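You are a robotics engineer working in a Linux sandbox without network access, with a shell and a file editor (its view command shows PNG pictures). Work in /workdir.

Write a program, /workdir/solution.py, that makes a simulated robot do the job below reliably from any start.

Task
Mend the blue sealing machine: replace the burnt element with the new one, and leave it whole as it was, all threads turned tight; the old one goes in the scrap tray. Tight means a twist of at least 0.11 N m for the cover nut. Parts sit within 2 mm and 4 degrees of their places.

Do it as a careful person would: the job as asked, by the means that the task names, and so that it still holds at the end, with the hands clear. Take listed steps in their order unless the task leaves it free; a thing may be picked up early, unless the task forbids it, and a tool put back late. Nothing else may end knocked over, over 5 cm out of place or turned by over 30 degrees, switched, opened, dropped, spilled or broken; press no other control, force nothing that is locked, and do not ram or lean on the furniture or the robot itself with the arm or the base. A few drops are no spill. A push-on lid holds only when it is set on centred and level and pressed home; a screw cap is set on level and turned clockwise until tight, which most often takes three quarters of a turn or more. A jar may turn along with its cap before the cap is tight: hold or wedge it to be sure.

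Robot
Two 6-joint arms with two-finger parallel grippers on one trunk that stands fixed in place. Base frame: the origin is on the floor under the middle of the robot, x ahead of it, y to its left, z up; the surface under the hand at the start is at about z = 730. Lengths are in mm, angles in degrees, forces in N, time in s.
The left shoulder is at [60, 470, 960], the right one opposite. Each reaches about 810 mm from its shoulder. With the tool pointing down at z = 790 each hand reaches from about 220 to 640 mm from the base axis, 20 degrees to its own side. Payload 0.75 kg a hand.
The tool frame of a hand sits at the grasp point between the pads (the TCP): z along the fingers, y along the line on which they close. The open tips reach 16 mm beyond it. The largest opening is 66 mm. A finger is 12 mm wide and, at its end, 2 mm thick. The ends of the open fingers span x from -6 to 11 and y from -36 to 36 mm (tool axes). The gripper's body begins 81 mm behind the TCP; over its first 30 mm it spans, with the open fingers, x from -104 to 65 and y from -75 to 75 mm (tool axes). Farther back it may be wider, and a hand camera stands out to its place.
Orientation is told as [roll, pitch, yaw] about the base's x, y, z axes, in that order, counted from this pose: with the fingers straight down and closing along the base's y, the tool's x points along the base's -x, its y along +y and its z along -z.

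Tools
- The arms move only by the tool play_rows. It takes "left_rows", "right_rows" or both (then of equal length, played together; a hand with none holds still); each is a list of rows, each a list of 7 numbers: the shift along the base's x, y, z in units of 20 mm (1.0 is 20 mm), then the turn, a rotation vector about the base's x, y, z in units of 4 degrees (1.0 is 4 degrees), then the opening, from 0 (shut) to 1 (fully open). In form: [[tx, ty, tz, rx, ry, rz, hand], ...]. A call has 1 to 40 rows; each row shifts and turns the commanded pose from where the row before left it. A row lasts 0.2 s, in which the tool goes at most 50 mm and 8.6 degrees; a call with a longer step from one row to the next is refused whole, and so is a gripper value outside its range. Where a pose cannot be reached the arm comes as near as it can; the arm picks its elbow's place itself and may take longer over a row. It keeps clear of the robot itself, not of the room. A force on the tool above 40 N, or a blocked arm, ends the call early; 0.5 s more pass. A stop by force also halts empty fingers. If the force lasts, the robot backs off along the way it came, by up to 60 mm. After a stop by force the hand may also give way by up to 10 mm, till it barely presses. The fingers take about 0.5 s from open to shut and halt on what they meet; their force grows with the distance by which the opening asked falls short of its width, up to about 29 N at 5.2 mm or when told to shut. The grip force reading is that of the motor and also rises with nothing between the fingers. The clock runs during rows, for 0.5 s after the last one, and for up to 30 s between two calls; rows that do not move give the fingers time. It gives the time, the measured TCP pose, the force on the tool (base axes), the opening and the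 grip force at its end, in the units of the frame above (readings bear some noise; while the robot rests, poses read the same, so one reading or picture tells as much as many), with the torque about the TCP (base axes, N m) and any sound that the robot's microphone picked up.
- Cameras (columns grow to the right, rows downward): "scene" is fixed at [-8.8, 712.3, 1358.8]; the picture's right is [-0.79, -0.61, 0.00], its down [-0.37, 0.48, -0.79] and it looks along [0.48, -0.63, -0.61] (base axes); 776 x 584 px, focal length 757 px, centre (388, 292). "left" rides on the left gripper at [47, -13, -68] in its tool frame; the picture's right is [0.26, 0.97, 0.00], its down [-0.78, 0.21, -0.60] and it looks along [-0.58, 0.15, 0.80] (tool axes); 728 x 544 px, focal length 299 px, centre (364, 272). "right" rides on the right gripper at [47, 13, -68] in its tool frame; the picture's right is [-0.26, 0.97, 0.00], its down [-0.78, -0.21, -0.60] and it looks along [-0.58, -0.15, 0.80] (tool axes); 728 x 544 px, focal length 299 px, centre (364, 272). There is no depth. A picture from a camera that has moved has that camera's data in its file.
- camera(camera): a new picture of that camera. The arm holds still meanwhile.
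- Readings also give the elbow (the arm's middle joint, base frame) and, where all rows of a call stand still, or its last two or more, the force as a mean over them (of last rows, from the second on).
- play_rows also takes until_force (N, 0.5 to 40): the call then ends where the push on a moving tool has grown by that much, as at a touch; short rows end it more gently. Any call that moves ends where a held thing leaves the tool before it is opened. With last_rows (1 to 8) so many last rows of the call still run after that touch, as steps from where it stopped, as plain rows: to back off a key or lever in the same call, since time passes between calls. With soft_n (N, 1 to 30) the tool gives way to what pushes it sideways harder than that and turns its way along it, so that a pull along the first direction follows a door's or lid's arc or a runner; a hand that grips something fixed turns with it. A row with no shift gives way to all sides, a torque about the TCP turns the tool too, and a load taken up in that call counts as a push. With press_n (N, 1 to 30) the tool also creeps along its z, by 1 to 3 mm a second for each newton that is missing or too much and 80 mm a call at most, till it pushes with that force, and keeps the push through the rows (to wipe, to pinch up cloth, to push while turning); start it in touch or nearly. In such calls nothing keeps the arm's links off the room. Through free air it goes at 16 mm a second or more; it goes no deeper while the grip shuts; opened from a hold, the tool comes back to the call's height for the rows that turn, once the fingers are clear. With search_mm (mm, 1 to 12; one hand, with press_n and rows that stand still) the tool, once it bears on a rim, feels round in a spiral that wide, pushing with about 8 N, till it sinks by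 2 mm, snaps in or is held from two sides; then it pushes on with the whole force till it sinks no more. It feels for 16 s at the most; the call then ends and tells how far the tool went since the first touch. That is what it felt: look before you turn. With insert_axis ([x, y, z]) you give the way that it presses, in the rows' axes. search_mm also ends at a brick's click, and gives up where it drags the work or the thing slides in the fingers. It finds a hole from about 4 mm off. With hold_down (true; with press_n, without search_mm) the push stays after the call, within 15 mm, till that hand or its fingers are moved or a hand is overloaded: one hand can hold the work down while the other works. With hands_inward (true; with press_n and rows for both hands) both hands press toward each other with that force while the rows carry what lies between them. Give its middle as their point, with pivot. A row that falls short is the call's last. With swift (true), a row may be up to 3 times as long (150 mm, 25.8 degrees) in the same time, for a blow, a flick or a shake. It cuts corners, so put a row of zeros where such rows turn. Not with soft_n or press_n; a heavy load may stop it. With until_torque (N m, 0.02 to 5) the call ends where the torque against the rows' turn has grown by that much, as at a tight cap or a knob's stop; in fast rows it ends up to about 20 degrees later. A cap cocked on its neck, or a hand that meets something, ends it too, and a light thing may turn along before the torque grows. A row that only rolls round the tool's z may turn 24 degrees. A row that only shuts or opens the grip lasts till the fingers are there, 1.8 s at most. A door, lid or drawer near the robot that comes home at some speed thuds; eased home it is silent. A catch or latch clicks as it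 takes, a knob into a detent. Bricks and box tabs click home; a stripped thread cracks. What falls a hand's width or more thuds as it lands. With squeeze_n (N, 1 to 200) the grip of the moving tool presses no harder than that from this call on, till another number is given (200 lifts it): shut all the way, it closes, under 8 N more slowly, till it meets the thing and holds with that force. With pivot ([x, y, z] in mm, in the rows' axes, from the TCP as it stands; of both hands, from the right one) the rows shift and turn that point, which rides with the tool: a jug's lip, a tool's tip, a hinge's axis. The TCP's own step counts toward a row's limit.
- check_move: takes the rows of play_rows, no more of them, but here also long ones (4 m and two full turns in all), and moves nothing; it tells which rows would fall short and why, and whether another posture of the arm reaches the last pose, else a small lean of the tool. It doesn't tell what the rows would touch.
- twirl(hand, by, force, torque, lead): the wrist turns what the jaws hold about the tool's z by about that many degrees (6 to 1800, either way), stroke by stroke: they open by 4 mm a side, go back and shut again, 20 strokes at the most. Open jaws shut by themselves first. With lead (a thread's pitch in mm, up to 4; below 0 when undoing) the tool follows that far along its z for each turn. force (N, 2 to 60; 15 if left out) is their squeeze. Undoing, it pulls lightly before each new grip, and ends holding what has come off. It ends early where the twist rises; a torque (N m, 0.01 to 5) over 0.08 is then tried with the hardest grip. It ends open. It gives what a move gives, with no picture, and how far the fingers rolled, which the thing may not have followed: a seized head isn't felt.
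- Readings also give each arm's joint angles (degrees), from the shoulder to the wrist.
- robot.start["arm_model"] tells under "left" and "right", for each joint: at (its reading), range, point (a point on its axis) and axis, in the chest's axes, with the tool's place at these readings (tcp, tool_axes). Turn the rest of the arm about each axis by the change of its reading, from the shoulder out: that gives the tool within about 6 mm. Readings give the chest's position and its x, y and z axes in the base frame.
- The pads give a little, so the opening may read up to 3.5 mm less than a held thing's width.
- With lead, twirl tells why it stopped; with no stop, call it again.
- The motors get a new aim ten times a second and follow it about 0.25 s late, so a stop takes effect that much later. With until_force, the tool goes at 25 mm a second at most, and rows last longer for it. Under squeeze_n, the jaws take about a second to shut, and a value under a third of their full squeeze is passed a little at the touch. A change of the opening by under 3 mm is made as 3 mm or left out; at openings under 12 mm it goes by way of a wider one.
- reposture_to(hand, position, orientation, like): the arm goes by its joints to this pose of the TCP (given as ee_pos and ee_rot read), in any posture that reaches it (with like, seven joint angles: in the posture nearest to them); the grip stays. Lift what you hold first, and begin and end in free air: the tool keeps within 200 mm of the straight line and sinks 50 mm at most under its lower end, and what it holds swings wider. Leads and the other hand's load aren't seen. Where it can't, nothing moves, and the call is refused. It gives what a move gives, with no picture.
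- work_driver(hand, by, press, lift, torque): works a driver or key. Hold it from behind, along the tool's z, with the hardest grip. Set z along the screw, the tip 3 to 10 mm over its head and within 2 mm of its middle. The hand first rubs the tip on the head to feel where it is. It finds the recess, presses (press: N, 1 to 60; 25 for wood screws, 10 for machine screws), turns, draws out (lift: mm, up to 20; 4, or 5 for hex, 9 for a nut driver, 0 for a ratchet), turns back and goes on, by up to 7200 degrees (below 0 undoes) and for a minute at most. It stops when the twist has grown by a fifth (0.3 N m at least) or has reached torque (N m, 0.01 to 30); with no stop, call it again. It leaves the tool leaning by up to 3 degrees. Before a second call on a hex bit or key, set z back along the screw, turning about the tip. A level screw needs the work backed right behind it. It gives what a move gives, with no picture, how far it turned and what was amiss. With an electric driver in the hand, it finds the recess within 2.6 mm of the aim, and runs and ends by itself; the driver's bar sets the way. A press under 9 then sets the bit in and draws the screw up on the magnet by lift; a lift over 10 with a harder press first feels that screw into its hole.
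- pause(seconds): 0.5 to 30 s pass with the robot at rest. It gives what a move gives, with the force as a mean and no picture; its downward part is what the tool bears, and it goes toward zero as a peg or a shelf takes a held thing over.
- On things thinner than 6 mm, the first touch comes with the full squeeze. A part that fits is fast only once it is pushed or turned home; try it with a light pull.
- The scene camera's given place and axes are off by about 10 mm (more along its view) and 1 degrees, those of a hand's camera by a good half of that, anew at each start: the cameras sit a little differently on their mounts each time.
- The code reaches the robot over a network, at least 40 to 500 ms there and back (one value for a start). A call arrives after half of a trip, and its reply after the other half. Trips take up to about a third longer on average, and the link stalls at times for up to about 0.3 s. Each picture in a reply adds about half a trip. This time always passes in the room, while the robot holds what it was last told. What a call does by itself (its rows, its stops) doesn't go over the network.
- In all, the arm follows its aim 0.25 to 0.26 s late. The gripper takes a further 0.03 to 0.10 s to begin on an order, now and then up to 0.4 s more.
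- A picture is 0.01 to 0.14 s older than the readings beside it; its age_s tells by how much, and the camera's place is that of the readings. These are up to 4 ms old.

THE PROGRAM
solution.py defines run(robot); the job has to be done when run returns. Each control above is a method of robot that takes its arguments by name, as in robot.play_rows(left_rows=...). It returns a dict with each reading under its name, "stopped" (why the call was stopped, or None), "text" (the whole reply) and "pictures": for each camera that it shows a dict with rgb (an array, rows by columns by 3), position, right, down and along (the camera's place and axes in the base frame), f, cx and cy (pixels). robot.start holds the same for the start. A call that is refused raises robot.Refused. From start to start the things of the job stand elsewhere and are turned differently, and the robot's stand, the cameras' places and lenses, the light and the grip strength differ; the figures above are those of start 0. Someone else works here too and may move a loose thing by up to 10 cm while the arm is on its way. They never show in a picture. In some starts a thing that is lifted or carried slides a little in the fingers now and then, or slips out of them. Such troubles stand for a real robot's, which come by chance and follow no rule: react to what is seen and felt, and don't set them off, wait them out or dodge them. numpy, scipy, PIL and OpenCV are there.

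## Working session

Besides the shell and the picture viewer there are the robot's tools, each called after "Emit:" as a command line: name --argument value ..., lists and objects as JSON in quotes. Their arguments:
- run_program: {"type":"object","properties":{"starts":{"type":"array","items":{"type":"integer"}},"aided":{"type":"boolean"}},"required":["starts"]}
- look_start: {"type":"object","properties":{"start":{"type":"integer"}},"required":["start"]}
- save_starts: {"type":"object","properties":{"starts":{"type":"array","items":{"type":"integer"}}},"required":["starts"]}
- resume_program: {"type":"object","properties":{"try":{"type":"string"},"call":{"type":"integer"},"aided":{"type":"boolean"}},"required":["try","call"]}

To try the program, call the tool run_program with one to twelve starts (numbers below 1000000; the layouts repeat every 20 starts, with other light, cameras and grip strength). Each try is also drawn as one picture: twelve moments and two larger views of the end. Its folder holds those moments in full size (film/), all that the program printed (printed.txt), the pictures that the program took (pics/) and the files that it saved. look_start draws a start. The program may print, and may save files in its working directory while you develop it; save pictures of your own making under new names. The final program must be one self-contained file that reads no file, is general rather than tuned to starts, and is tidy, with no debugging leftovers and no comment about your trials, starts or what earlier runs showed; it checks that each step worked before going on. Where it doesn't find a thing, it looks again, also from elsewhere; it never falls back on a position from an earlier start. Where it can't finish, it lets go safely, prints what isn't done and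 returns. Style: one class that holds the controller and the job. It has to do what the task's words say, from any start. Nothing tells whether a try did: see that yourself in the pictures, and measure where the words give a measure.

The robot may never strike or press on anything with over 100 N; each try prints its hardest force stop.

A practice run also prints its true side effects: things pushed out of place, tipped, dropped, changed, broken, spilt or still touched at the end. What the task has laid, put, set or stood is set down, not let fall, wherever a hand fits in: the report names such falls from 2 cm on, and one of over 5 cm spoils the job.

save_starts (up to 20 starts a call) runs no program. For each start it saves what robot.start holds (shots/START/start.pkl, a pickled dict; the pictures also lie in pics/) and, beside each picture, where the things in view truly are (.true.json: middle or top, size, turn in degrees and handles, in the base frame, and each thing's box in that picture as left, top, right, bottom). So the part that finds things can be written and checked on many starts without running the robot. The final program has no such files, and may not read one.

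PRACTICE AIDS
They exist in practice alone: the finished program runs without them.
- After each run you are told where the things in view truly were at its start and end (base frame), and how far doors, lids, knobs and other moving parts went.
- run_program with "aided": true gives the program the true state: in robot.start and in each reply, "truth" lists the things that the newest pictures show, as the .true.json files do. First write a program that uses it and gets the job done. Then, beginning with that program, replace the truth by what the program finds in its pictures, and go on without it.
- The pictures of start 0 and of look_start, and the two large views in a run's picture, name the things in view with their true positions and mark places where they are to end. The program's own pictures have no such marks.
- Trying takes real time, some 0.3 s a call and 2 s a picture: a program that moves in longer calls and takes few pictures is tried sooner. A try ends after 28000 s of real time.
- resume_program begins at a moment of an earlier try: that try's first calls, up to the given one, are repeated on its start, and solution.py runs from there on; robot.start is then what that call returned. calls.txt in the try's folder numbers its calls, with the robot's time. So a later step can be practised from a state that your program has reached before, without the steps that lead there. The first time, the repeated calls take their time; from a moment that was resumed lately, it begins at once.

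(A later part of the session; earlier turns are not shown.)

```bash
cd /workdir/dev; cat vis.py; cat model.py
```

```text
import cv2
import numpy as np
from scipy.spatial import ConvexHull
from scipy.spatial.transform import Rotation


def turn(vector):
    """Rotation matrix of a rotation vector in degrees."""
    return Rotation.from_rotvec(vector, degrees=True).as_matrix()


def turn_vector(matrix):
    return Rotation.from_matrix(matrix).as_rotvec(degrees=True)


def frame(position=(0, 0, 0), axes=None):
    pose = np.eye(4)
    pose[:3, 3] = position
    if axes is not None:
        pose[:3, :3] = axes
    return pose


def nudge(step):
    """Pose of a six-vector: a shift in mm and a rotation vector in degrees."""
    return frame(step[:3], turn(step[3:]))


def as_step(pose):
    return np.r_[pose[:3, 3], turn_vector(pose[:3, :3])]


def inverse(pose):
    return frame(-pose[:3, :3].T @ pose[:3, 3], pose[:3, :3].T)


def apply(pose, points):
    return np.asarray(points, float) @ pose[:3, :3].T + pose[:3, 3]


def unit(vectors):
    return vectors / np.maximum(np.linalg.norm(vectors, axis=-1, keepdims=True), 1e-12)


def solid(corners, colour=None, keep=None, hides=True, spacing=1.5):
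    """A convex body: its faces, and points along its edges that may show as its outline."""
    corners = np.asarray(corners, float)
    hull = ConvexHull(corners)
    samples = []
    for face, neighbours in enumerate(hull.neighbors):
        for k, other in enumerate(neighbours):
            first, second = hull.equations[face, :3], hull.equations[other, :3]
            if other < face or first @ second > 1 - 1e-7:
                continue
            a, b = corners[np.delete(hull.simplices[face], k)]
            length = np.linalg.norm(b - a)
            count = int(np.ceil(length / spacing))
            for t in (np.arange(count) + 0.5) / count:
                samples.append([*(a + t * (b - a)), *((b - a) / length), *first, *second, length / count / spacing])
    samples = np.array(samples)
    samples = samples[samples[:, 12] > 0.05]
    if keep is not None:
        samples = samples[keep(*samples[:, :3].T)]
    return {"planes": np.unique(hull.equations.round(6), axis=0), "samples": samples,
            "colour": colour, "hides": hides}


def box(low, high, radius=0.0):
    low, high = np.array(low, float) + radius, np.array(high, float) - radius
    arc = np.radians(np.linspace(0, 90, 5))
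    octant = np.array([[np.cos(a) * np.cos(b), np.sin(a) * np.cos(b), np.sin(b)] for a in arc for b in arc])
    signs = np.array([[x, y, z] for x in (-1, 1) for y in (-1, 1) for z in (-1, 1)])
    points = [np.where(sign < 0, low, high) + radius * octant * sign for sign in signs]
    return np.unique(np.vstack(points).round(6), axis=0)


def lathe(profile, at=(0, 0), sides=40):
    angles = np.arange(sides) * 2 * np.pi / sides
    return [[at[0] + r * np.cos(a), at[1] + r * np.sin(a), z] for r, z in profile for a in angles]


def project(view, points):
    return points[..., :2] / np.maximum(points[..., 2:], 1e-3) * view["f"] + view["centre"]


def rays(view, pixels):
    flat = (np.asarray(pixels, float) - view["centre"]) / view["f"]
    return np.concatenate([flat, np.ones_like(flat[..., :1])], axis=-1)


def hidden(shape, pose, points):
    """Which of the points (camera frame) lie behind or within the shape."""
    back = inverse(pose)
    eye, normals, offsets = back[:3, 3], shape["planes"][:, :3], shape["planes"][:, 3]
    rate = (apply(back, points) - eye) @ normals.T
    rate[np.abs(rate) < 1e-9] = 1e-9
    cross = -(normals @ eye + offsets) / rate
    enter = np.where(rate < 0, cross, 0).max(axis=1)
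    leave = np.where(rate > 0, cross, 1).min(axis=1)
    return np.maximum(enter, 0) < np.minimum(leave, 1)


def outline(view, shape, pose, scene):
    """The visible outline of a shape: body points, pixels, outward normals and weights."""
    s = shape["samples"]
    sight = inverse(pose)[:3, 3] - s[:, :3]
    s = s[((s[:, 6:9] * sight).sum(1) > 0) != ((s[:, 9:12] * sight).sum(1) > 0)]
    points = apply(pose, s[:, :3])
    pixels = project(view, points)
    inside = (points[:, 2] > 10) & (pixels > 5).all(1) & (pixels < view["size"] - 6).all(1)
    s, points, pixels = s[inside], points[inside], pixels[inside]
    along = project(view, points + 0.1 * s[:, 3:6] @ pose[:3, :3].T) - pixels
    normals = unit(along[:, ::-1] * [1, -1])
    plane = np.cross(points, s[:, 3:6] @ pose[:3, :3].T)
    plane *= np.sign((plane * ((s[:, 6:9] + s[:, 9:12]) @ pose[:3, :3].T)).sum(1))[:, None]
    normals *= np.sign((normals * plane[:, :2]).sum(1))[:, None]
    weights = s[:, 12] * np.minimum(np.linalg.norm(along, axis=1) * 4, 1)
    seen = np.ones(len(s), bool)
    for side in (-3, 3):
        probes = rays(view, pixels + side * normals) * (points[:, 2:] * 0.975 - 1)
        for other, other_pose in scene:
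            if other is not shape and other["hides"] and seen.any():
                seen[seen] = ~hidden(other, other_pose, probes[seen])
    return s[seen, :3], pixels[seen], normals[seen], weights[seen]


def shade(rgb, colour):
    """How much pixels look like a colour; a step of 1 is a clear edge."""
    r, g, b = np.moveaxis(rgb, -1, 0)
    total = r + g + b + 25
    if colour == "blue":
        return np.clip((b - r) / total / 0.2, -0.1, 1)
    if colour == "red":
        return np.clip(((r - g) / total - 0.12) / 0.16, 0, 1)
    if colour == "yellow":
        return np.clip(((g - b) / total - 0.09) / 0.1, 0, 1)
    if colour == "brown":
        return np.clip((r - b) / total / 0.13, 0, 1)
    if colour == "dark":
        return -np.log(total + 40) / 0.6
    if colour == "light":
        return np.log(b + 15) / 0.4
    return 1 - shade(rgb, colour[4:])


def find_edges(view, pixels, normals, colour, reach):
    """Distance along each normal to the edge of the colour, and how clear that edge is."""
    steps = np.arange(-2 * reach - 8, 2 * reach + 9) / 2
    across = normals[:, ::-1] * [1, -1]
    grid = (pixels[:, None] + steps[None, :, None] * normals[:, None]).astype(np.float32)
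    profile = sum(cv2.remap(view["rgb"], grid + (side * across[:, None]).astype(np.float32), None,
                            cv2.INTER_LINEAR, borderMode=cv2.BORDER_REPLICATE) for side in (-1, 0, 1)) / 3
    sums = np.cumsum(shade(profile, colour), axis=1)
    middle = np.arange(8, len(steps) - 8)
    drop = (sums[:, middle - 1] - sums[:, middle - 6] - sums[:, middle + 5] + sums[:, middle]) / 5
    best = np.argmax(drop * np.exp(-0.5 * (steps[middle] / (1.2 * reach)) ** 2), axis=1)
    rows = np.arange(len(pixels))[:, None]
    clear = drop[rows[:, 0], best]
    at = middle[best]
    for _ in range(2):
        window = profile[rows, at[:, None] + np.arange(-4, 5)]
        change = np.diff(window, axis=1)
        rate = np.maximum((change * (window[:, -1:] - window[:, :1])).sum(2), 0) ** 2 + 1e-9
        offsets = steps[at] + (rate * np.arange(-3.5, 4)).sum(1) / rate.sum(1) / 2
        at = np.clip(np.rint((offsets - steps[0]) * 2).astype(int), 4, len(steps) - 5)
    return offsets, np.clip((clear - 0.2) / 0.4, 0, 1)


def fit(view, bodies, poses, mean, covariance, reaches):
    """Lays the outlines of bodies on the edges of a picture.

    poses(x) gives each body's pose in the camera frame; mean and covariance are what is known of x.
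    Returns the new mean and covariance, and for each body the outline expected and the share of it found.
    """
    x, known = mean.copy(), np.linalg.inv(covariance)
    for reach in reaches:
        placed = poses(x)
        moved = [poses(x + step) for step in 1e-3 * np.eye(len(x))]
        scene = [(shape, pose) for body, pose in zip(bodies, placed) for shape in body]
        gaps, slopes, lengths, weights, owners = [], [], [], [], []
        for index, body in enumerate(bodies):
            for shape in body:
                if shape["colour"] is None:
                    continue
                points, pixels, normals, length = outline(view, shape, placed[index], scene)
                if len(points):
                    gap, clear = find_edges(view, pixels, normals, shape["colour"], reach)
                    shifts = [project(view, apply(other[index], points)) - pixels for other in moved]
                    slopes.append((np.array(shifts) * normals).sum(2).T / 1e-3)
                    gaps.append(gap)
                    lengths.append(length)
                    weights.append(length * clear)
                    owners.append(np.full(len(gap), index))
        if not gaps:
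            return mean, covariance, np.zeros((len(bodies), 2))
        gaps, slopes, lengths, weights, owners = map(np.concatenate, (gaps, slopes, lengths, weights, owners))
        step, scale = np.zeros(len(x)), max(0.7, reach / 3)
        for _ in range(8):
            misses = gaps - slopes @ step
            trust = weights / (1 + (misses / scale) ** 2) ** 1.5 / scale
            information = known + slopes.T @ (slopes * trust[:, None])
            step = np.linalg.solve(information, slopes.T @ (trust * gaps) + known @ (mean - x))
        x = x + step
    found = np.bincount(owners, weights * (np.abs(misses) < 1.3), len(bodies))
    expected = np.bincount(owners, lengths, len(bodies))
    return x, np.linalg.inv(information), np.c_[expected, found / np.maximum(expected, 1e-9)]


def blobs(mask, least):
    """Pixel lists of the patches of a mask, largest first."""
    count, labels, stats, _ = cv2.connectedComponentsWithStats(mask.astype(np.uint8))
    order = [k for k in np.argsort(-stats[:, 4]) if k and stats[k, 4] >= least]
    return [np.argwhere(labels == k)[:, ::-1] for k in order[:12]]


def on_level(view, camera, pixels, height):
    """Where the rays through pixels meet a level plane."""
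    directions = rays(view, pixels) @ camera[:3, :3].T
    return camera[:3, 3] + directions * ((height - camera[2, 3]) / np.minimum(directions[..., 2:], -1e-3))


def sample(view, image, camera, points):
    """Values of an image at the places where it shows points; 0 outside."""
    pixels = project(view, apply(inverse(camera), points)).clip(-9, 9999).astype(np.float32)
    return cv2.remap(image.astype(np.float32), pixels, None, cv2.INTER_LINEAR)


# Machine frame: origin on the work board under the middle of the sealer, y away from its hinge, z up.
# A part's frame has its origin in the middle of its underside.
BOARD_Z = 740.0
DECK, PLATE, BED, STRIP = 57.0, 59.0, 63.0, 67.0
STUDS = [(-28.0, 42.0), (28.0, -42.0)]
POSTS = [(0.0, 88.0), (0.0, -88.0)]

MACHINE = [
    solid(box((-40, -135, 0), (40, 135, DECK), 4), "blue", keep=lambda x, y, z: z > 8),
    solid(box((-21, -137, DECK), (21, -115, 109))),
    solid(box((-16, -385, 86), (16, -115, 110))),
    solid(box((-51, -102, 18), (-40, -78, 42))),
    solid(box((-7, -98, DECK), (7, 98, BED))),
]
SHAPES = {
    "nut": [solid(lathe([(11, 0), (11, 16)]), "dark")],
    "cap": [solid(lathe([(8, 0), (8, 14), (7, 15)]), "red")],
    "cover": [solid(box((-38, -70, 0), (38, 70, 2)), "not blue",
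                    keep=lambda x, y, z: (abs(y) > 69.9) & (abs(x) > 12) & (abs(x) < 34)),
              solid(box((-10, -70, 2), (10, 70, 13)))],
    "old": [solid(box((-7, -98, 0), (7, 98, 4)))],
    "new": [solid(box((-7, -98, 0), (7, 98, 4)), "light")],
}
HOMES = {
    "nut 0": frame((*STUDS[0], PLATE)), "nut 1": frame((*STUDS[1], PLATE)),
    "cap 0": frame((*POSTS[0], STRIP)), "cap 1": frame((*POSTS[1], STRIP)),
    "cover": frame((0, 0, DECK)), "old": frame((0, 0, BED)),
}

TIP = 16.0
FINGER_END = [(-3.4, 0.26, TIP), (6.5, 0.26, TIP), (6.9, 1.5, TIP), (-3.4, 1.5, TIP),
              (-6.7, 0.26, -14), (9.0, 0.26, -14), (13.2, 13.75, -14), (-6.7, 13.75, -14)]
FINGER_ROOT = [(-6.7, 0.26, -14), (9.0, 0.26, -14), (13.2, 13.75, -14), (-6.7, 13.75, -14),
               (-12, 0.26, -60), (14, 0.26, -60), (26, 36, -45), (-12, 36, -45)]
FINGERS = [[solid(np.array(FINGER_END) * (1, side, 1), "dark",
                  keep=lambda x, y, z: (z > -13.9) & ((x > 0) | (abs(y) < 0.3))),
            solid(np.array(FINGER_ROOT) * (1, side, 1))] for side in (-1, 1)]

DOWN = np.diag([-1.0, 1.0, -1.0])
JOINTS = [0, 1, 3, 4, 5, 6]
FRICTION = np.array([0.22, 0.65, 0.35, 0.25, 0.12, 0.42])
SAG = np.array([0.0, -0.68, -0.5, 0.0, 0.0, 0.0])
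STIFFNESS = np.array([43.0, 265.0, 250.0, 10.0, 37.0, 10.4])
WRIST = np.eye(6)[5]


def upright(position, yaw=0.0):
    """Pose of the tool pointing straight down."""
    return frame(position, turn((0, 0, yaw)) @ DOWN)


def as_view(picture):
    axes = Rotation.from_matrix(np.array([picture[k] for k in ("right", "down", "along")]).T).as_matrix()
    return {"rgb": picture["rgb"].astype(np.float32), "f": picture["f"], "pose": frame(picture["position"], axes),
            "centre": np.array([picture["cx"], picture["cy"]]) - 0.5, "size": np.array(picture["rgb"].shape[1::-1])}


def spot_machine(view, camera):
    """A rough pose of the sealer in the base frame and its score, from its red caps and blue body."""
    red, blue = (cv2.blur(shade(view["rgb"], colour), (3, 3)) for colour in ("red", "blue"))
    ends = [(x, y, DECK) for x in (-30, -18, 18, 30) for y in (-105, -85, 80, 95, 110, 125)]
    lever = [(x, y, 100) for x in (-12, 12) for y in (-135, -150, -165, -180)]
    bare = [(x, y, 65) for x in (-20, 0, 20) for y in (-50, -25, 0, 25, 50)] + [(0, 230, 100), (0, 260, 100)]
    caps = [(*post, 78) for post in POSTS]
    best = (0.0, None)
    yaws = turn([(0, 0, yaw) for yaw in range(0, 360, 2)])
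    for patch in blobs(red > 0.6, 25):
        seen = on_level(view, camera, patch.mean(0), BOARD_Z + 77) * (1, 1, 0) + (0, 0, BOARD_Z)
        for post in POSTS:
            middles = seen - yaws @ (*post, 0)
            score = 0.0
            for image, points, worth in ((blue, ends, 1), (blue, lever, 0.5), (blue, bare, -1), (red, caps, 0.6)):
                places = middles[:, None] + np.einsum("kij,nj->kni", yaws, points)
                score = score + worth * sample(view, image, camera, places).mean(1)
            k = int(np.argmax(cv2.blur(np.tile(score, 3)[None], (3, 1))[0, len(yaws):-len(yaws)]))
            if score[k] > best[0]:
                best = (float(score[k]), frame(middles[k], yaws[k]))
    return best
```

```bash
cd /workdir/dev; cat job.py; cat debug.py; cat build.sh; cat m1.py
```

```text
class Unfinished(Exception):
    pass


class Mender:
    def __init__(self, robot):
        self.robot = robot
        self.now = dict(robot.start)
        self.hand = "left"
        self.opening = 1.0
        self.parts = {name: pose.copy() for name, pose in HOMES.items()}
        self.held = None
        self.lag = np.zeros(6)
        self.base = np.eye(4)
        self.belief = np.zeros(18)
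        self.doubt = np.diag(np.r_[[1.5, 1.5, 1.5, 3, 3, 3], [3.5, 3.5, 7, 0.4, 0.4, 0.4], [25, 25, 5, 0.3, 0.3, 5]] ** 2)
        self.looked_from = None

    # ---- the arm ----

    def use_hand(self, hand):
        self.hand = hand
        model = self.robot.start["arm_model"][hand]
        chest = np.array(self.robot.start["chest position"])
        self.rest = np.array(model["at"])[JOINTS]
        self.pivots = np.array(model["point"])[JOINTS] + chest
        self.axes = unit(np.array(model["axis"])[JOINTS])
        self.home = frame(model["tcp"] + chest, Rotation.from_matrix(np.array(model["tool_axes"]).T).as_matrix())
        side = 1 if hand == "left" else -1
        self.mount = frame((47.5, -12.5 * side, -68),
                           Rotation.from_euler("ZYX", (90 - 14.85 * side, 0, -36.62), degrees=True).as_matrix())
        self.read_joints()
        self.aim, self.lag = self.angles + SAG, np.zeros(6)

    def forward(self, angles):
        """The tool's pose in the base frame at these joint angles, and the joints' axes and pivots."""
        pose, axes, pivots = np.eye(4), [], []
        for axis, pivot, rotation in zip(self.axes, self.pivots, turn(self.axes * (angles - self.rest)[:, None])):
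            axes.append(pose[:3, :3] @ axis)
            pivots.append(apply(pose, pivot))
            pose = pose @ frame(pivot - rotation @ pivot, rotation)
        return pose @ self.home, np.array(axes), np.array(pivots)

    def jacobian(self, angles):
        pose, axes, pivots = self.forward(angles)
        return np.vstack([np.radians(np.cross(axes, pose[:3, 3] - pivots).T), axes.T])

    def solve(self, pose, angles):
        for _ in range(30):
            change = np.linalg.solve(self.jacobian(angles), self.gap(self.forward(angles)[0], pose))
            angles = angles + change * min(1, 15 / max(np.abs(change).max(), 1e-9))
            if np.abs(change).max() < 1e-4:
                return angles
        raise Unfinished("a pose is out of reach")

    @staticmethod
    def gap(start, end):
        return np.r_[end[:3, 3] - start[:3, 3], turn_vector(end[:3, :3] @ start[:3, :3].T)]

    def reading(self, hand):
        axes = Rotation.from_euler("xyz", self.now[hand + "_ee_rot"], degrees=True).as_matrix() @ DOWN
        return frame(self.now[hand + "_ee_pos"], axes)

    def read_joints(self):
        self.angles = self.solve(self.reading(self.hand), np.array(self.now[self.hand + "_joint angles"])[JOINTS])

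    @property
    def width(self):
        return self.now[self.hand + "_width"]

    def tool(self, belief=None):
        """The true pose of the tool in the machine frame."""
        belief = self.belief if belief is None else belief
        return inverse(self.base @ nudge(belief[12:18])) @ self.forward(self.angles + belief[:6])[0]

    def camera_in_tool(self, belief):
        return self.mount @ nudge(belief[6:12])

    def angles_for(self, pose, near):
        """The joint readings at which the tool truly has this pose in the machine frame."""
        offsets = self.belief[:6]
        return self.solve(self.base @ nudge(self.belief[12:18]) @ pose, near + offsets) - offsets

    def call(self, control, **arguments):
        reply = getattr(self.robot, control)(**arguments)
        self.now.update(reply)
        self.read_joints()
        return reply

    def play(self, steps, **options):
        rows = [[*map(float, step[:3] / 20), *map(float, step[3:] / 4), self.opening] for step in np.array(steps, float)]
        for first in range(0, len(rows), 40):
            reply = self.call("play_rows", **{self.hand + "_rows": rows[first:first + 40]}, **options)
            if reply["stopped"]:
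                break
        return reply

    def follow(self, path, rest=2, **options):
        """Drives the joints along a path, leading each one by its friction."""
        bias, lag = self.aim - self.angles - self.lag, self.lag
        last, command = self.angles, self.forward(self.aim)[0]
        steps = []
        for angles in path:
            change = angles - last
            lag = lag + (np.sign(change) * FRICTION - lag) * np.minimum(np.abs(change) / 0.06, 1)
            self.aim = angles + bias + lag
            pose = self.forward(self.aim)[0]
            steps.append(self.gap(command, pose))
            last, command = angles, pose
        reply = self.play(steps + [np.zeros(6)] * rest, **options)
        self.lag = np.clip(lag + path[-1] - self.angles, -FRICTION, FRICTION)
        return reply

    def steer(self, aims, rest=1, **options):
        """Commands these joint angles as they are."""
        poses = [self.forward(aim)[0] for aim in [self.aim, *aims]]
        bias, self.aim = self.aim - self.angles - self.lag, aims[-1]
        reply = self.play([self.gap(a, b) for a, b in zip(poses, poses[1:])] + [np.zeros(6)] * rest, **options)
        self.lag = np.clip(self.aim - self.angles - bias, -FRICTION, FRICTION)
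        return reply

    def roll(self, by, pace=22.0, **options):
        """Turns the wrist alone; above 0 is anticlockwise from above."""
        count = int(np.ceil(abs(by) / pace))
        return self.steer([self.aim + WRIST * by * (k + 1) / count for k in range(count)], **options)

    def push(self, force):
        """The lead of the joints that makes the tool push with this force (base axes)."""
        return self.jacobian(self.angles)[:3].T @ force * np.degrees(1) ** 2 / 1000 / STIFFNESS

    def loosen(self, shift=3.0, twist=1.5):
        """Allows for the sealer having slid since the last look."""
        self.doubt = self.doubt + np.diag(np.r_[np.zeros(12), shift, shift, 0.3, 0.1, 0.1, twist] ** 2)

    def move(self, pose, pace=25.0, free=True, **options):
        """A straight move of the tool, at most pace mm a row, within the wrist's range."""
        start = self.tool()
        step = self.gap(start, pose)
        twist = as_step(inverse(start) @ pose)[5]
        shares = np.linspace(0, 1, 7)[1:]
        end = self.angles
        for t in shares:
            end = self.angles_for(self.between(start, pose, t), end)
        winding = -360 * np.round(end[5] / 360)
        count = int(np.ceil(1.4 * max(np.linalg.norm(step[:3]) / pace, (np.linalg.norm(step[3:]) if not winding else abs(end[5] + winding - self.angles[5]) + 30) / 7, 0.1)))
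        path, angles = [], self.angles
        for t in np.arange(1, count + 1) / count:
            share = t - np.sin(2 * np.pi * t) / (2 * np.pi) * 0.5
            angles = self.angles_for(self.between(start, pose, share), angles)
            path.append(angles + WRIST * winding * share)
        reply = self.follow(path, **options)
        if free:
            self.aim = self.angles + SAG + np.clip(self.aim - self.angles - SAG, -FRICTION - 0.2, FRICTION + 0.2)
        return reply

    def between(self, start, end, share):
        step = self.gap(start, end) * share
        return frame(start[:3, 3] + step[:3], turn(step[3:]) @ start[:3, :3])

    def settle(self, pose, within=0.6, height=1.0, tries=8):
        for _ in range(tries):
            miss = self.gap(self.tool(), pose)
            if np.linalg.norm(miss[:2]) < within and abs(miss[2]) < height and np.abs(miss[3:]).max() < within:
                return True
            self.move(pose)
        return False

    def grip(self, width, **options):
        self.opening = float(np.clip(width / 66, 0, 1))
        return self.play([np.zeros(6)] * 3, **options)

    # ---- seeing ----

    def picture(self, camera):
        return as_view(self.robot.camera(camera=camera)["pictures"][camera])

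    def look(self, name=None, doubt=(3, 3, 0.3, 0.3, 0.3, 3), reaches=(8, 5, 3, 3), view=None):
        """Corrects the belief about arm, camera and sealer, and the pose of one part, from a hand picture."""
        view = view or self.picture(self.hand)
        names = list(self.parts)
        jaws = [frame((0, side * self.width / 2, 0)) for side in (-1, 1)]

        def poses(x):
            from_tool = inverse(self.camera_in_tool(x))
            from_machine = from_tool @ inverse(self.tool(x))
            placed = [from_machine] + [from_tool @ jaw for jaw in jaws]
            for other in names:
                pose = (from_tool if other == self.held else from_machine) @ self.parts[other]
                placed.append(pose @ nudge(x[18:]) if other == name else pose)
            return placed

        moved = 0 if self.looked_from is None else np.abs(self.angles - self.looked_from)[:5].max()
        self.looked_from = self.angles
        covariance = np.diag(np.r_[[0.02 + 0.012 * moved] * 6, np.full(12, 0.003), doubt] ** 2)
        covariance[:18, :18] += self.doubt
        bodies = [MACHINE, *FINGERS] + [self.shapes(other, other == name) for other in names]
        x, covariance, found = fit(view, bodies, poses, np.r_[self.belief, np.zeros(6)], covariance, reaches)
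        self.debug(view, bodies, poses(x), found, x, covariance, name)
        self.belief, self.doubt = x[:18], covariance[:18, :18]
        if name:
            self.parts[name] = self.parts[name] @ nudge(x[18:])
        return found

    def shapes(self, name, wanted):
        body = SHAPES[name.split()[0]]
        at_home = name != self.held and name in HOMES and np.abs(self.parts[name] - HOMES[name]).max() < 1
        return body if wanted or at_home else [{**shape, "colour": None} for shape in body]

    def debug(self, *arguments):
        pass

    def calibrate(self):
        view = self.picture("scene")
        score, self.base = spot_machine(view, view["pose"])
        hand, other = ("left", "right") if self.base[1, 3] > 0 else ("right", "left")
        self.use_hand(other)
        self.move(inverse(self.base) @ upright((330, 470 if other == "left" else -470, 1040)), 30)
        self.use_hand(hand)
        self.move(upright((10, 0, 210)), 30)
        view = self.picture(hand)
        score, seen = spot_machine(view, view["pose"])
        self.base = frame(seen[:3, 3], self.base[:3, :3])
        self.look(view=view, reaches=(30, 24, 16, 10, 6, 4, 3))
        for y, z, yaw, width in ((0, 150, 0, 66), (-20, 150, 80, 30), (0, 150, 0, 20), (20, 150, -80, 45), (0, 130, -30, 66)):
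            self.opening = width / 66
            self.move(upright((0, y, z), yaw))
            self.look(reaches=(16, 10, 6, 4, 3, 3))


import os as _os
import pickle as _pickle
from PIL import Image as _Image
np.set_printoptions(precision=2, suppress=True, linewidth=200)
_log = None


def log(*a):
    global _log
    _log = _log or open("log.txt", "w", buffering=1)
    print(*a, file=_log)


class Counted:
    def __init__(self, robot, calls=0):
        self._robot, self.calls, self.start, self.Refused = robot, calls, robot.start, robot.Refused

    def __getattr__(self, name):
        def call(**k):
            self.calls += 1
            reply = getattr(self._robot, name)(**k)
            skip = ("stops so far", "t:", "left_", "right_", "chest", "left joints", "right joints")
            text = " | ".join(l for l in reply["text"].split("\n") if l.strip() and not l.startswith(skip))
            if text and name != "camera":
                log(f"   [{self.calls}] {text[:300]}")
            return reply
        return call


class Dev(Mender):
    shots = 0
    verbose = True

    def __init__(self, robot, state=None):
        if state is None:
            super().__init__(Counted(robot))
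        else:
            d = _pickle.load(open("/workdir/runs/" + state, "rb"))
            self.__dict__.update(d["state"])
            self.robot = Counted(robot, d.get("calls", 0))
            Dev.shots = d.get("shots", 0)

    def truth(self, name):
        return [t["centre"] + [t["yaw"], t["tilt"]] for t in self.now.get("truth", []) if name in t["name"] and "yaw" in t and "centre" in t]

    def say(self, tag=""):
        h, n = self.hand, self.now
        tool = self.tool()
        log(f"{tag} [{self.robot.calls}] t={n['t']} p={tool[:3, 3]} r={turn_vector(tool[:3, :3] @ DOWN.T)} F={n[h + '_contact_force']} M={n[h + '_moment']} w={self.width} g={n[h + '_gripper_force']}")

    def picture(self, camera):
        reply = self.robot.camera(camera=camera)
        if "truth" in reply:
            self.now["truth"] = reply["truth"]
        return as_view(reply["pictures"][camera])

    def state(self):
        state = {k: v for k, v in self.__dict__.items() if k not in ("robot", "now")}
        state["now"] = {k: v for k, v in self.now.items() if k != "pictures"}
        return state

    def checkpoint(self, name):
        _pickle.dump({"state": self.state(), "calls": self.robot.calls, "shots": Dev.shots}, open(name + ".pkl", "wb"))
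        log("== checkpoint", name, self.robot.calls, self.now["t"])

    def debug(self, view, bodies, placed, found, x, covariance, name):
        Dev.shots += 1
        before = self.tool()
        change = self.gap(before, self.tool(x))
        if self.verbose:
            log(f"look {Dev.shots} [{self.robot.calls}] {name} found={' '.join('%d:%.2f' % tuple(f) for f in found)} dtool={change} part={x[18:]}")
        image = cv2.resize(view["rgb"], None, fx=2, fy=2, interpolation=cv2.INTER_CUBIC).clip(0, 255).astype(np.uint8)
        scene = [(s, p) for b, p in zip(bodies, placed) for s in b]
        for shape, pose in scene:
            if shape["colour"]:
                for p in outline(view, shape, pose, scene)[1]:
                    cv2.circle(image, tuple(np.rint((p * 2 + .5) * 16).astype(int)), 10, (0, 255, 0), -1, cv2.LINE_AA, 4)
        _Image.fromarray(image).save(f"look{Dev.shots:03d}.jpg", quality=88)
        _pickle.dump({"view": {**view, "rgb": view["rgb"].astype(np.uint8)}, "state": self.state(), "x": x, "name": name,
                      "placed": placed, "calls": self.robot.calls, "shots": Dev.shots}, open(f"look{Dev.shots:03d}.pkl", "wb"))
#!/bin/bash
# build.sh main.py : solution.py = library + debug wrapper + main
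cd /workdir; cat dev/vis.py dev/model.py dev/job.py dev/debug.py $1 > solution.py; python3 -m py_compile solution.py
def run(robot):
    m=Dev(robot,'011_start0/look020.pkl'); m.verbose=True; m.look()
    m.opening=28/66
    m.move(upright((0,0,110),-90));m.look()
    m.settle(upright((0,0,100),-90)); m.look(); m.settle(upright((0,0,77),-90),tries=3); m.say('down'); m.look()
    m.grip(0,squeeze_n=200); m.say('grip')
    name='old'; m.held=name; m.parts[name]=inverse(m.tool())@m.parts[name]
    t=m.tool()
    for z in (3,6,10,20,40): m.move(frame((0,0,z))@t); m.say('lift')
    m.look(); log(m.truth('blue seal'),m.truth('burnt'))
    m.move(upright((-120,0,117),-90)); m.move(upright((-120,-179,117),-90)); m.look(); m.move(upright((-120,-179,30),-90)); m.move(upright((-120,-179,21),-90)); m.say('set')
    m.parts[name]=m.tool()@m.parts[name]; m.held=None
    m.grip(24); m.move(upright((-120,-179,130),-90)); m.look(); log(m.truth('burnt'))
    m.move(upright((-100,0,140),0))
    m.opening=1
    for p,yaw in (((0,0,140),0),((0,88,100),0),((0,88,100),90),((0,88,100),-90),((0,88,100),-170),((0,0,100),-90),((0,-80,110),-90),((0,-50,110),0),((0,0,100),90),((-115,110,110),90),((-115,110,70),90),((-115,110,80),0),((-115,60,70),-90)):
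        m.move(upright(p,yaw)); m.look()
    m.move(upright((-115,110,120),0)); m.checkpoint('bare')
```

```bash
cd /workdir/dev; cat ba.py ba1.py zoom.py mont.py crop.py tools.py; ls ../runs/012_start0; ls ../runs/009_start0 | head -50; nproc; free -g
```

```text
import sys,glob,pickle
sys.path.insert(0,'/workdir/dev')
from zoom import *
exec(open('/workdir/dev/model.py').read()); exec(open('/workdir/dev/job.py').read())
np.set_printoptions(precision=2,suppress=True,linewidth=200)
def mender(d):
    m=Mender.__new__(Mender); m.__dict__.update(d['state']); return m
def overlay(view,bodies,placed,sc=2,crop=None):
    im=cv2.resize(view['rgb'],None,fx=sc,fy=sc,interpolation=cv2.INTER_CUBIC).clip(0,255).astype(np.uint8)
    scene=[(s,p) for b,p in zip(bodies,placed) for s in b]
    for s,p in scene:
        if s['colour']:
            for q in outline(view,s,p,scene)[1]: cv2.circle(im,tuple(np.rint(((q+.5)*sc-.5)*16).astype(int)),11,(0,255,0),-1,cv2.LINE_AA,4)
    if crop: im=im[int(crop[1]*sc):int(crop[3]*sc),int(crop[0]*sc):int(crop[2]*sc)]
    return im
import sys; sys.path.insert(0,'/workdir/dev')
from ba import *
BODY=[MACHINE[0],MACHINE[1],MACHINE[2],MACHINE[3]]
bed=solid(box((-4.5,-98,62),(4.5,98,63)),'not blue')
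posts=[solid(lathe([(2.5,63),(2.5,72),(1.1,75)],p,20),'brown',keep=lambda x,y,z:z>64,spacing=1) for p in POSTS]
studs=[solid(lathe([(3,57),(3,71.3),(2.3,72)],p,20),'not blue',keep=lambda x,y,z:z>60,spacing=1) for p in STUDS]
ridge=solid(box((-11,-70,59),(11,70,70)),'brown',keep=lambda x,y,z:(z>69.9)&(abs(y)<69))
plate=solid(box((-38,-70,57),(38,70,59)),'not blue',keep=lambda x,y,z:(abs(y)>69.9)&(abs(x)>13)&(abs(x)<35))
bodyc=solid(box((-40,-135,0),(40,135,DECK),4),'blue',keep=lambda x,y,z:(z>8)&(abs(y)>75))
caps=[solid(lathe([(8,67),(8,81),(7,82)],p),'red') for p in POSTS]
nuts=[solid(lathe([(11,59),(11,75)],p),'dark') for p in STUDS]
def mute(s): return {**s,'colour':None}
def group(state):
    if state=='bare': return dict(body=[BODY[0]],rest=BODY[1:],bed=[bed],posts=posts,studs=studs)
    if state=='full': return dict(body=[bodyc],rest=BODY[1:],ridge=[ridge],plate=[plate],caps=caps,nuts=nuts)
    if state=='nonut': return dict(body=[bodyc],rest=BODY[1:]+[mute(s) for s in studs],ridge=[ridge],plate=[plate],caps=caps)
def free(d,state):
    G=group(state); T=d['placed'][0]; F=[[mute(s) for s in f] for f in FINGERS]
    bodies=list(G.values())+F
    poses=lambda x:[T@nudge(x)]*len(G)+list(d['placed'][1:3])
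    x,cov,found=fit(d['view'],bodies,poses,np.zeros(6),np.diag(np.array([5,5,5,2,2,2.])**2),(6,4,3,3))
    P=poses(x); scene=[(s,p) for b,p in zip(bodies,P) for s in b]; res={}
    for k,b in G.items():
        g=[];w=[]
        for s in b:
            if not s['colour']: continue
            pts,px,n,l=outline(d['view'],s,P[0],scene)
            if len(pts):
                o,c=find_edges(d['view'],px,n,s['colour'],3); g+=list(o); w+=list(l*c*(abs(o)<2))
        if sum(w)>3: g=np.array(g);mu=np.average(g,weights=w);res[k]=(mu,np.sqrt(np.average((g-mu)**2,weights=w)),sum(w))
    return T@nudge(x),cov,res,(bodies,P)
if __name__=='__main__':
    S=[(f'012_start0/look{k:03d}','bare') for k in range(28,37)]+[(f'009_start0/look{k:03d}','full') for k in range(1,8)]+[(f'008_start0/look{k:03d}','full') for k in range(7,9)]+[(f'009_start0/look{k:03d}','nonut') for k in range(27,31)]+[(f'010_start0/look{k:03d}','nonut') for k in (1,2)]
    out=[]
    for n,st in S:
        d=load(n); T,cov,res,_=free(d,st); m=mender(d)
        print(n,as_step(inverse(d['placed'][0])@T),np.sqrt(np.diag(cov))[:3],' '.join('%s %.2f/%.2f'%(k,*v[:2]) for k,v in res.items()))
        out.append((n,T,cov,m.angles,m.width))
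    pickle.dump((out,m.__dict__,d['x']),open('/tmp/free.pkl','wb'))
import sys,pickle
sys.path.insert(0,'/workdir/dev')
import numpy as np, cv2
from vis import *
from PIL import Image
def load(p): 
    d=pickle.load(open('/workdir/runs/'+p+'.pkl','rb')); d['view']['rgb']=d['view']['rgb'].astype(np.float32); return d
def ortho(d,point,half=12,sc=16,pose=None):
    """virtual pinhole view centred on the point, z up; 1 mm = sc px at the point"""
    T=d['placed'][0] if pose is None else pose
    eye=inverse(T)[:3,3]; s=unit(np.array(point)-eye); r=unit(np.cross(s,[0,0,1])); dn=np.cross(s,r)
    g=(np.arange(2*half*sc)+.5)/sc-half
    P=np.array(point)+g[None,:,None]*r+g[:,None,None]*dn
    px=project(d['view'],apply(T,P)).astype(np.float32)
    im=cv2.remap(d['view']['rgb'],px,None,cv2.INTER_CUBIC).clip(0,255)
    im=(255*(im/255)**.7).astype(np.uint8)
    for k in range(-half,half+1):
        c=int((k+half)*sc); L=12 if k%5==0 else 5
        cv2.line(im,(c,0),(c,L),(0,255,0)); cv2.line(im,(0,c),(L,c),(0,255,0))
    cv2.drawMarker(im,(half*sc,half*sc),(0,255,0),cv2.MARKER_CROSS,8)
    cv2.putText(im,'el %.0f d %.0f'%(np.degrees(np.arcsin(-s[2])),np.linalg.norm(point-eye)),(20,2*half*sc-8),0,.5,(0,255,0))
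    return im
def save(ims,cols,f='/tmp/a.png'):
    h=max(i.shape[0] for i in ims);w=max(i.shape[1] for i in ims)
    W=np.zeros((h*((len(ims)+cols-1)//cols),w*cols,3),np.uint8)
    for j,i in enumerate(ims): W[j//cols*h:j//cols*h+i.shape[0],j%cols*w:j%cols*w+i.shape[1]]=i
    Image.fromarray(W).save(f)
import sys
from PIL import Image
# usage: mont.py out cols scale files...
out,cols,sc=sys.argv[1],int(sys.argv[2]),float(sys.argv[3]); fs=sys.argv[4:]
ims=[Image.open(f).convert('RGB') for f in fs]
w=int(max(i.width for i in ims)*sc);h=int(max(i.height for i in ims)*sc)
W=Image.new('RGB',(w*cols,h*((len(ims)+cols-1)//cols)))
for j,i in enumerate(ims): W.paste(i.resize((int(i.width*sc),int(i.height*sc)),Image.LANCZOS),((j%cols)*w,(j//cols)*h))
W.save(out)
import sys
from PIL import Image
# crop.py out scale file x0 y0 x1 y1 [file x0 y0 x1 y1 ...]
out,sc=sys.argv[1],float(sys.argv[2]);a=sys.argv[3:];ims=[]
for i in range(0,len(a),5):
    im=Image.open(a[i]).convert('RGB').crop(tuple(map(int,a[i+1:i+5])));ims.append(im.resize((int(im.width*sc),int(im.height*sc)),Image.BICUBIC))
W=Image.new('RGB',(sum(i.width for i in ims),max(i.height for i in ims)));x=0
for i in ims: W.paste(i,(x,0));x+=i.width
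W.save(out)
import sys,pickle,json,glob
sys.path.insert(0,'/workdir/dev')
from vis import *
from PIL import Image
np.set_printoptions(precision=2,suppress=True,linewidth=200)
R0=np.diag([-1.,1.,-1.])
def rpy(r): return Rotation.from_euler('xyz',r,degrees=True).as_matrix()@R0
def mkview(c,reading=None,h=None):
    v={'rgb':c['rgb'].astype(np.float32),'f':c['f'],'centre':np.array([c['cx'],c['cy']])-0.5,'size':np.array(c['rgb'].shape[1::-1]),
       'pose':frame(c['position'],Rotation.from_matrix(np.array([c['right'],c['down'],c['along']]).T).as_matrix())}
    if reading is not None:
        v['tool']=frame(reading[h+'_ee_pos'],rpy(reading[h+'_ee_rot'])); v['width']=reading[h+'_width']; v['q']=np.array(reading[h+'_joint angles'])[[0,1,3,4,5,6]]; v['hand']=h
    return v
def views(run):
    L=pickle.load(open(f'/workdir/runs/{run}/log.pkl','rb')); out=[]
    for n,k,o in L:
        if n!='camera': l=o; continue
        h=k['camera']; out.append(mkview(o['pictures'][h],l if h!='scene' else None,h))
    return out
def draw(v,scene,sc=2,crop=None,edges=0):
    im=cv2.resize(v['rgb'],None,fx=sc,fy=sc,interpolation=cv2.INTER_CUBIC).clip(0,255).astype(np.uint8)
    for sh,T in scene:
        _,px,n,w=outline(v,sh,T,scene)
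        for p in px: cv2.circle(im,tuple(np.rint(((p+.5)*sc-.5)*16).astype(int)),12,(0,255,0) if sh['colour'] else (255,255,0),-1,cv2.LINE_AA,4)
        if edges and sh['colour'] and len(px):
            o,c=find_edges(v,px,n,sh['colour'],edges)
            for p in (px+n*o[:,None])[c>.3]: cv2.circle(im,tuple(np.rint(((p+.5)*sc-.5)*16).astype(int)),10,(255,0,255),-1,cv2.LINE_AA,4)
    if crop: im=im[int(crop[1]*sc):int(crop[3]*sc),int(crop[0]*sc):int(crop[2]*sc)]
    return im
def save(ims,cols=1,f='/tmp/a.png'):
    h=max(i.shape[0] for i in ims);w=max(i.shape[1] for i in ims)
    W=np.zeros((h*((len(ims)+cols-1)//cols),w*cols,3),np.uint8)
    for j,i in enumerate(ims): W[j//cols*h:j//cols*h+i.shape[0],j%cols*w:j%cols*w+i.shape[1]]=i
    Image.fromarray(W).save(f)
def fit1(v,shapes,T,others=(),sig=(10,10,10,4,4,4),reaches=(24,16,10,6,4,3,3),about=None):
    """T: cam<-body. perturb in the camera frame"""
    T0=T.copy(); x=np.zeros(6); sig=np.array(sig,float)
    P=lambda x: nudge(x)@T0
    for reach in reaches:
        T=P(x); scene=[(s,T) for s in shapes]+list(others); D=[]
        for s in shapes:
            if not s['colour']: continue
            b,px,n,w=outline(v,s,T,scene)
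            if not len(b): continue
            o,c=find_edges(v,px,n,s['colour'],reach); D.append((b,px+n*o[:,None],n,w*c))
        b,t,n,w=[np.concatenate(a) for a in zip(*D)]
        res=lambda x:((project(v,apply(P(x),b))-t)*n).sum(1)
        for it in range(4):
            r=res(x); J=np.array([(res(x+e*1e-3)-r)/1e-3 for e in np.eye(6)]).T
            sc=max(.7,reach/3); ww=w/(1+(r/sc)**2)**1.5/sc
            H=J.T@(J*ww[:,None])+np.diag(sig**-2); x=x-np.linalg.solve(H,J.T@(ww*r)+x/sig**2)
    r=res(x); good=abs(r)<1
    return P(x),dict(rms=np.sqrt((w*r*r*good).sum()/(w*good).sum()),inl=(w*good).sum()/w.sum(),n=w.sum(),sd=np.sqrt(np.diag(np.linalg.inv(H))))
def coarse(v,shapes,T,others=(),span=10,cols=('blue','red')):
    scene=[(s,T) for s in shapes]+list(others)
    maps={c:cv2.GaussianBlur(shade(v['rgb'],c),(0,0),3) for c in cols}
    D=[(s['colour'],)+outline(v,s,T,scene) for s in shapes if s['colour'] in cols]
    g=np.arange(-span,span+.1,1.); G=np.array([[a,b,c] for a in g for b in g for c in (-6,-3,0,3,6)]); Rs=turn(G); score=np.zeros(len(G))
    for c,b,px,n,w in D:
        if not len(b): continue
        k=slice(None,None,3)
        for sg in (1,-1):
            p=project(v,np.einsum('gij,nj->gni',Rs,rays(v,px[k]-sg*5*n[k]))).astype(np.float32)
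            score+=sg*cv2.remap(maps[c],p,None,cv2.INTER_LINEAR,borderMode=cv2.BORDER_REPLICATE)@w[k]*(2 if c=='red' else 1)
    return frame(axes=Rs[score.argmax()])@T
bare.pkl
calls.txt
film
film.png
log.txt
look021.jpg
look021.pkl
look022.jpg
look022.pkl
look023.jpg
look023.pkl
look024.jpg
look024.pkl
look025.jpg
look025.pkl
look026.jpg
look026.pkl
look027.jpg
look027.pkl
look028.jpg
look028.pkl
look029.jpg
look029.pkl
look030.jpg
look030.pkl
look031.jpg
look031.pkl
look032.jpg
look032.pkl
look033.jpg
look033.pkl
look034.jpg
look034.pkl
look035.jpg
look035.pkl
look036.jpg
look036.pkl
look037.jpg
look037.pkl
look038.jpg
look038.pkl
look039.jpg
look039.pkl
look040.jpg
look040.pkl
pics
printed.txt
solution.py
calls.txt
film
film.png
look001.jpg
look001.pkl
look002.jpg
look002.pkl
look003.jpg
look003.pkl
look004.jpg
look004.pkl
look005.jpg
look005.pkl
look006.jpg
look006.pkl
look007.jpg
look007.pkl
look008.jpg
look008.pkl
look009.jpg
look009.pkl
look010.jpg
look010.pkl
look011.jpg
look011.pkl
look012.jpg
look012.pkl
look013.jpg
look013.pkl
look014.jpg
look014.pkl
look015.jpg
look015.pkl
look016.jpg
look016.pkl
look017.jpg
look017.pkl
look018.jpg
look018.pkl
look019.jpg
look019.pkl
look020.jpg
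look020.pkl
look021.jpg
look021.pkl
look022.jpg
look022.pkl
look023.jpg
look023.pkl
look024.jpg
2
               total        used        free      shared  buff/cache   available
Mem:               3           0           3           0           0           3
Swap:              0           0           0
```

View /workdir/start0/pics/000_scene.png

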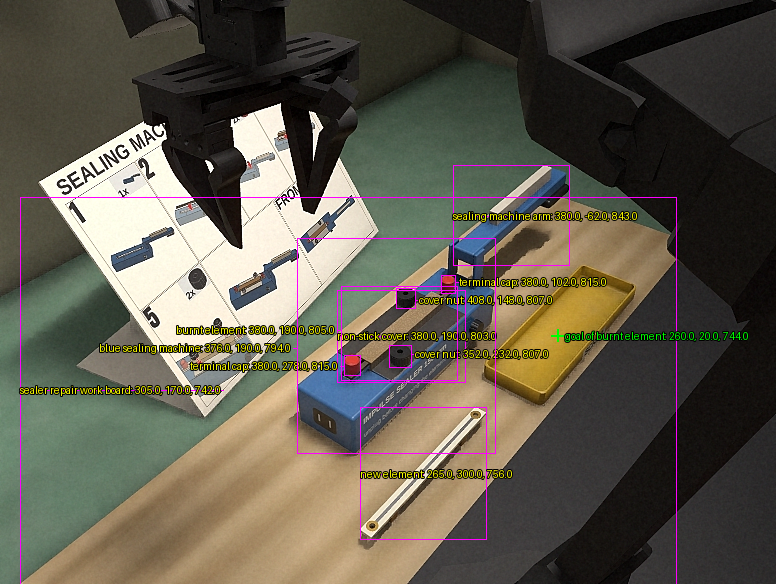

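```bash
cd /workdir; python3 dev/mont.py /tmp/a.png 3 0.42 runs/009_start0/look00{2,3,5,6}.jpg runs/012_start0/look0{28,29,31,33,34,37,38,40}.jpg; tail -30 runs/012_start0/log.txt | cut -c1-250; cat runs/009_start0/solution.py | sed -n '/^def run/,$p'
```

```text
look 22 [388] None found=128:1.00 35:0.92 47:0.94 0:0.00 0:0.00 0:0.00 0:0.00 0:0.00 0:0.00 dtool=[-0.    1.48 -0.14  0.03  0.13  0.11] part=[0. 0. 0. 0. 0. 0.]
look 23 [390] None found=127:1.00 35:0.92 47:0.91 0:0.00 0:0.00 0:0.00 0:0.00 0:0.00 0:0.00 dtool=[ 0.42  0.53  0.13 -0.06 -0.   -0.02] part=[0. 0. 0. 0. 0. 0.]
down [393] t=598.8 p=[-0.67 -0.42 75.9 ] r=[ -0.32   0.03 -89.75] F=[2.6, -1.3, -4.2] M=[0.03, 0.1, 0.08] w=28.0 g=0.0
look 24 [394] None found=113:1.00 35:0.45 47:0.66 0:0.00 0:0.00 0:0.00 0:0.00 0:0.00 0:0.00 dtool=[-0.07  0.08 -0.5  -0.07  0.07 -0.01] part=[0. 0. 0. 0. 0. 0.]
grip [395] t=600.5 p=[-0.45 -0.66 75.88] r=[ -0.43  -0.11 -89.86] F=[1.5, -0.2, 0.6] M=[0.07, 0.02, 0.07] w=12.9 g=29.2
lift [396] t=601.7 p=[-0.42 -0.72 78.25] r=[ -0.49  -0.19 -89.84] F=[1.4, -1.2, -5.4] M=[-0.03, -0.09, 0.04] w=12.9 g=28.9
lift [397] t=602.9 p=[-0.64 -0.59 81.22] r=[ -0.37   0.2  -89.79] F=[1.5, -0.4, -5.5] M=[-0.05, -0.03, -0.12] w=12.9 g=28.9
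lift [398] t=604.2 p=[-0.65 -1.93 87.46] r=[ -0.71  -0.36 -89.55] F=[4.2, -4.7, -4.3] M=[-0.01, -0.16, 0.08] w=12.9 g=28.9
lift [399] t=605.4 p=[-0.29 -0.3  96.27] r=[ -0.32   0.   -90.03] F=[0.5, -0.5, -4.9] M=[-0.07, -0.04, 0.06] w=12.9 g=29.2
lift [400] t=606.8 p=[ -0.86  -0.77 116.36] r=[ -0.61  -0.01 -89.71] F=[0.4, -0.4, -5.7] M=[-0.03, -0.14, -0.11] w=12.9 g=29.1
look 25 [401] None found=122:1.00 29:0.62 33:0.71 0:0.00 0:0.00 0:0.00 0:0.00 0:0.00 0:0.00 dtool=[-0.22  0.35  0.32 -0.06  0.08  0.01] part=[0. 0. 0. 0. 0. 0.]
[[376.0, 190.0, 794.0, -90.0, 0]] [[379.0, 189.0, 846.0, -90.0, 0]]
look 26 [404] None found=25:0.79 29:0.58 33:0.58 0:0.00 0:0.00 0:0.00 0:0.00 0:0.00 0:0.00 dtool=[-2.29  0.9  -2.88  0.25  0.45  0.2 ] part=[0. 0. 0. 0. 0. 0.]
set [406] t=616.2 p=[-120.56 -178.73   20.18] r=[ -0.01   0.2  -90.16] F=[-0.6, -0.1, 2.8] M=[0.12, 0.01, 0.05] w=12.9 g=29.7
look 27 [409] None found=22:0.76 32:0.94 46:0.78 0:0.00 0:0.00 0:0.00 0:0.00 0:0.00 0:0.00 dtool=[-0.01 -0.23  0.16 -0.13  0.07  0.15] part=[0. 0. 0. 0. 0. 0.]
[[261.0, 12.0, 746.0, -91.0, 0]]
look 28 [412] None found=153:0.90 48:0.98 48:0.76 0:0.00 0:0.00 0:0.00 0:0.00 0:0.00 0:0.00 dtool=[ 0.72 -1.1   2.11  0.35 -0.47 -0.62] part=[0. 0. 0. 0. 0. 0.]
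look 29 [414] None found=104:0.93 48:0.96 48:0.76 0:0.00 0:0.00 0:0.00 0:0.00 0:0.00 0:0.00 dtool=[ 0.24 -0.39  0.78 -0.03 -0.11  0.08] part=[0. 0. 0. 0. 0. 0.]
look 30 [416] None found=170:0.90 48:1.00 48:0.71 0:0.00 0:0.00 0:0.00 0:0.00 0:0.00 0:0.00 dtool=[ 1.34 -0.39 -0.05  0.07 -0.02  0.15] part=[0. 0. 0. 0. 0. 0.]
look 31 [418] None found=229:0.89 48:0.94 48:0.78 0:0.00 0:0.00 0:0.00 0:0.00 0:0.00 0:0.00 dtool=[ 0.15  0.13  0.08 -0.19 -0.1  -0.1 ] part=[0. 0. 0. 0. 0. 0.]
look 32 [420] None found=110:0.88 48:0.96 48:0.76 0:0.00 0:0.00 0:0.00 0:0.00 0:0.00 0:0.00 dtool=[ 0.85  0.79  0.07 -0.1  -0.26  0.05] part=[0. 0. 0. 0. 0. 0.]
look 33 [422] None found=200:0.99 48:0.97 48:0.78 0:0.00 0:0.00 0:0.00 0:0.00 0:0.00 0:0.00 dtool=[-1.29  1.2  -0.7   0.09  0.21 -0.02] part=[0. 0. 0. 0. 0. 0.]
look 34 [424] None found=149:1.00 48:0.89 48:0.78 0:0.00 0:0.00 0:0.00 0:0.00 0:0.00 0:0.00 dtool=[-0.36  0.86 -0.29  0.01  0.14 -0.08] part=[0. 0. 0. 0. 0. 0.]
look 35 [426] None found=126:0.78 48:0.46 48:0.68 0:0.00 0:0.00 0:0.00 0:0.00 0:0.00 0:0.00 dtool=[-0.97 -0.93  0.04  0.06  0.06 -0.13] part=[0. 0. 0. 0. 0. 0.]
look 36 [428] None found=217:1.00 48:0.99 48:0.70 0:0.00 0:0.00 0:0.00 0:0.00 0:0.00 0:0.00 dtool=[ 1.44 -1.57 -0.09 -0.04 -0.08  0.17] part=[0. 0. 0. 0. 0. 0.]
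look 37 [430] None found=61:0.90 48:0.96 48:0.26 0:0.00 0:0.00 0:0.00 0:0.00 0:0.00 0:0.00 dtool=[-0.82  0.24 -0.64  0.23  0.19 -0.35] part=[0. 0. 0. 0. 0. 0.]
look 38 [432] None found=2:0.41 48:0.92 48:0.50 0:0.00 0:0.00 0:0.00 0:0.00 0:0.00 0:0.00 dtool=[-0.13  0.13 -0.11  0.02  0.03  0.  ] part=[0. 0. 0. 0. 0. 0.]
look 39 [434] None found=83:0.86 48:0.98 48:0.78 0:0.00 0:0.00 0:0.00 0:0.00 0:0.00 0:0.00 dtool=[ 1.01  2.25 -0.34  0.11 -0.23  0.12] part=[0. 0. 0. 0. 0. 0.]
look 40 [436] None found=47:0.53 48:0.86 48:0.67 0:0.00 0:0.00 0:0.00 0:0.00 0:0.00 0:0.00 dtool=[-0.8   0.44  1.22 -0.24  0.14  0.36] part=[0. 0. 0. 0. 0. 0.]
== checkpoint bare 437 685.2
def run(robot):
    m=Dev(robot); m.verbose=False
    print(os.getcwd())
    var=int(robot.start['pictures']['scene']['rgb'].sum())%4
    squeeze,press=[(8,0),(8,6),(4,3),(15,8)][var]; print('VAR',squeeze,press)
    m.calibrate()
    for n in (0,1):
      x,y=STUDS[n]
      def at(z,q6):
        q=m.angles_for(upright((x,y,z),0),m.angles*(1-WRIST))
        return upright((x,y,z),q6-q[5])
      def nut():
        m.loosen(2,1); m.look(f'nut {n}',doubt=(.1,.1,1,.1,.1,.1),reaches=(16,10,6,4,3,3))
        print('   truth',[t[0]+[t[1]] for t in m.truth('cover nut')],m.truth('blue seal'),m.belief[[12,13,17]],m.parts[f'nut {n}'][:3,3])
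      m.opening=40/66
      m.move(upright((x,y,115))); nut()
      m.move(at(100,-160))
      z=85.5
      for k in range(7):
        m.settle(at(z,-160),tries=5,within=.5); p0=m.tool()
        m.grip(0,squeeze_n=200 if k==0 else squeeze); p1=m.tool(); w=m.width
        d=m.push(np.array([0,0,-press])); 
        if press: m.steer([m.angles+SAG+d])
        P=[m.tool()]
        for j in range(4):
            m.roll(80); P.append(m.tool())
            if k==0 and j==0: m.grip(24); m.grip(0,squeeze_n=squeeze)
        print(k,'w',w,m.width,'at',p0[:3,3],'grip',(p1-p0)[:3,3],*[(p-p1)[:3,3].round(1) for p in P])
        if press: m.steer([m.angles+SAG])
        z=max(z+1,87.5)
        m.grip(32); m.move(frame((0,0,z+.5-m.tool()[2,3]))@m.tool())
        yaw=turn_vector(m.tool()[:3,:3]@DOWN.T)[2]
        m.roll(-((yaw+ (0 if n==0 else 0))%360)); nut()
        if k<6: m.roll(-160-m.angles[5])
      m.settle(upright((x,y,86))); m.grip(0,squeeze_n=15); m.say('grip')
      for z in (89,92,96,110): m.move(upright((x,y,z))); m.say('lift'); 
      m.look(); print(m.truth('cover nut'),m.truth('blue seal'))
      m.move(upright((-90,20-n*45,110))); m.move(upright((-90,20-n*45,30)));m.settle(upright((-90,20-n*45,21)),tries=2); m.say('set'); m.grip(40)
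      m.parts[f'nut {n}']=frame((-90,20-n*45,0))
      m.move(upright((-90,20-n*45,110))); m.look(f'nut {n}');print(m.truth('cover nut'),m.parts[f'nut {n}'][:3,3])
    for p,yaw in (((0,0,150),0),((-28,42,100),0),((28,-42,100),0),((-28,42,100),90)):
        m.opening=1; m.move(upright(p,yaw)); m.look()
```

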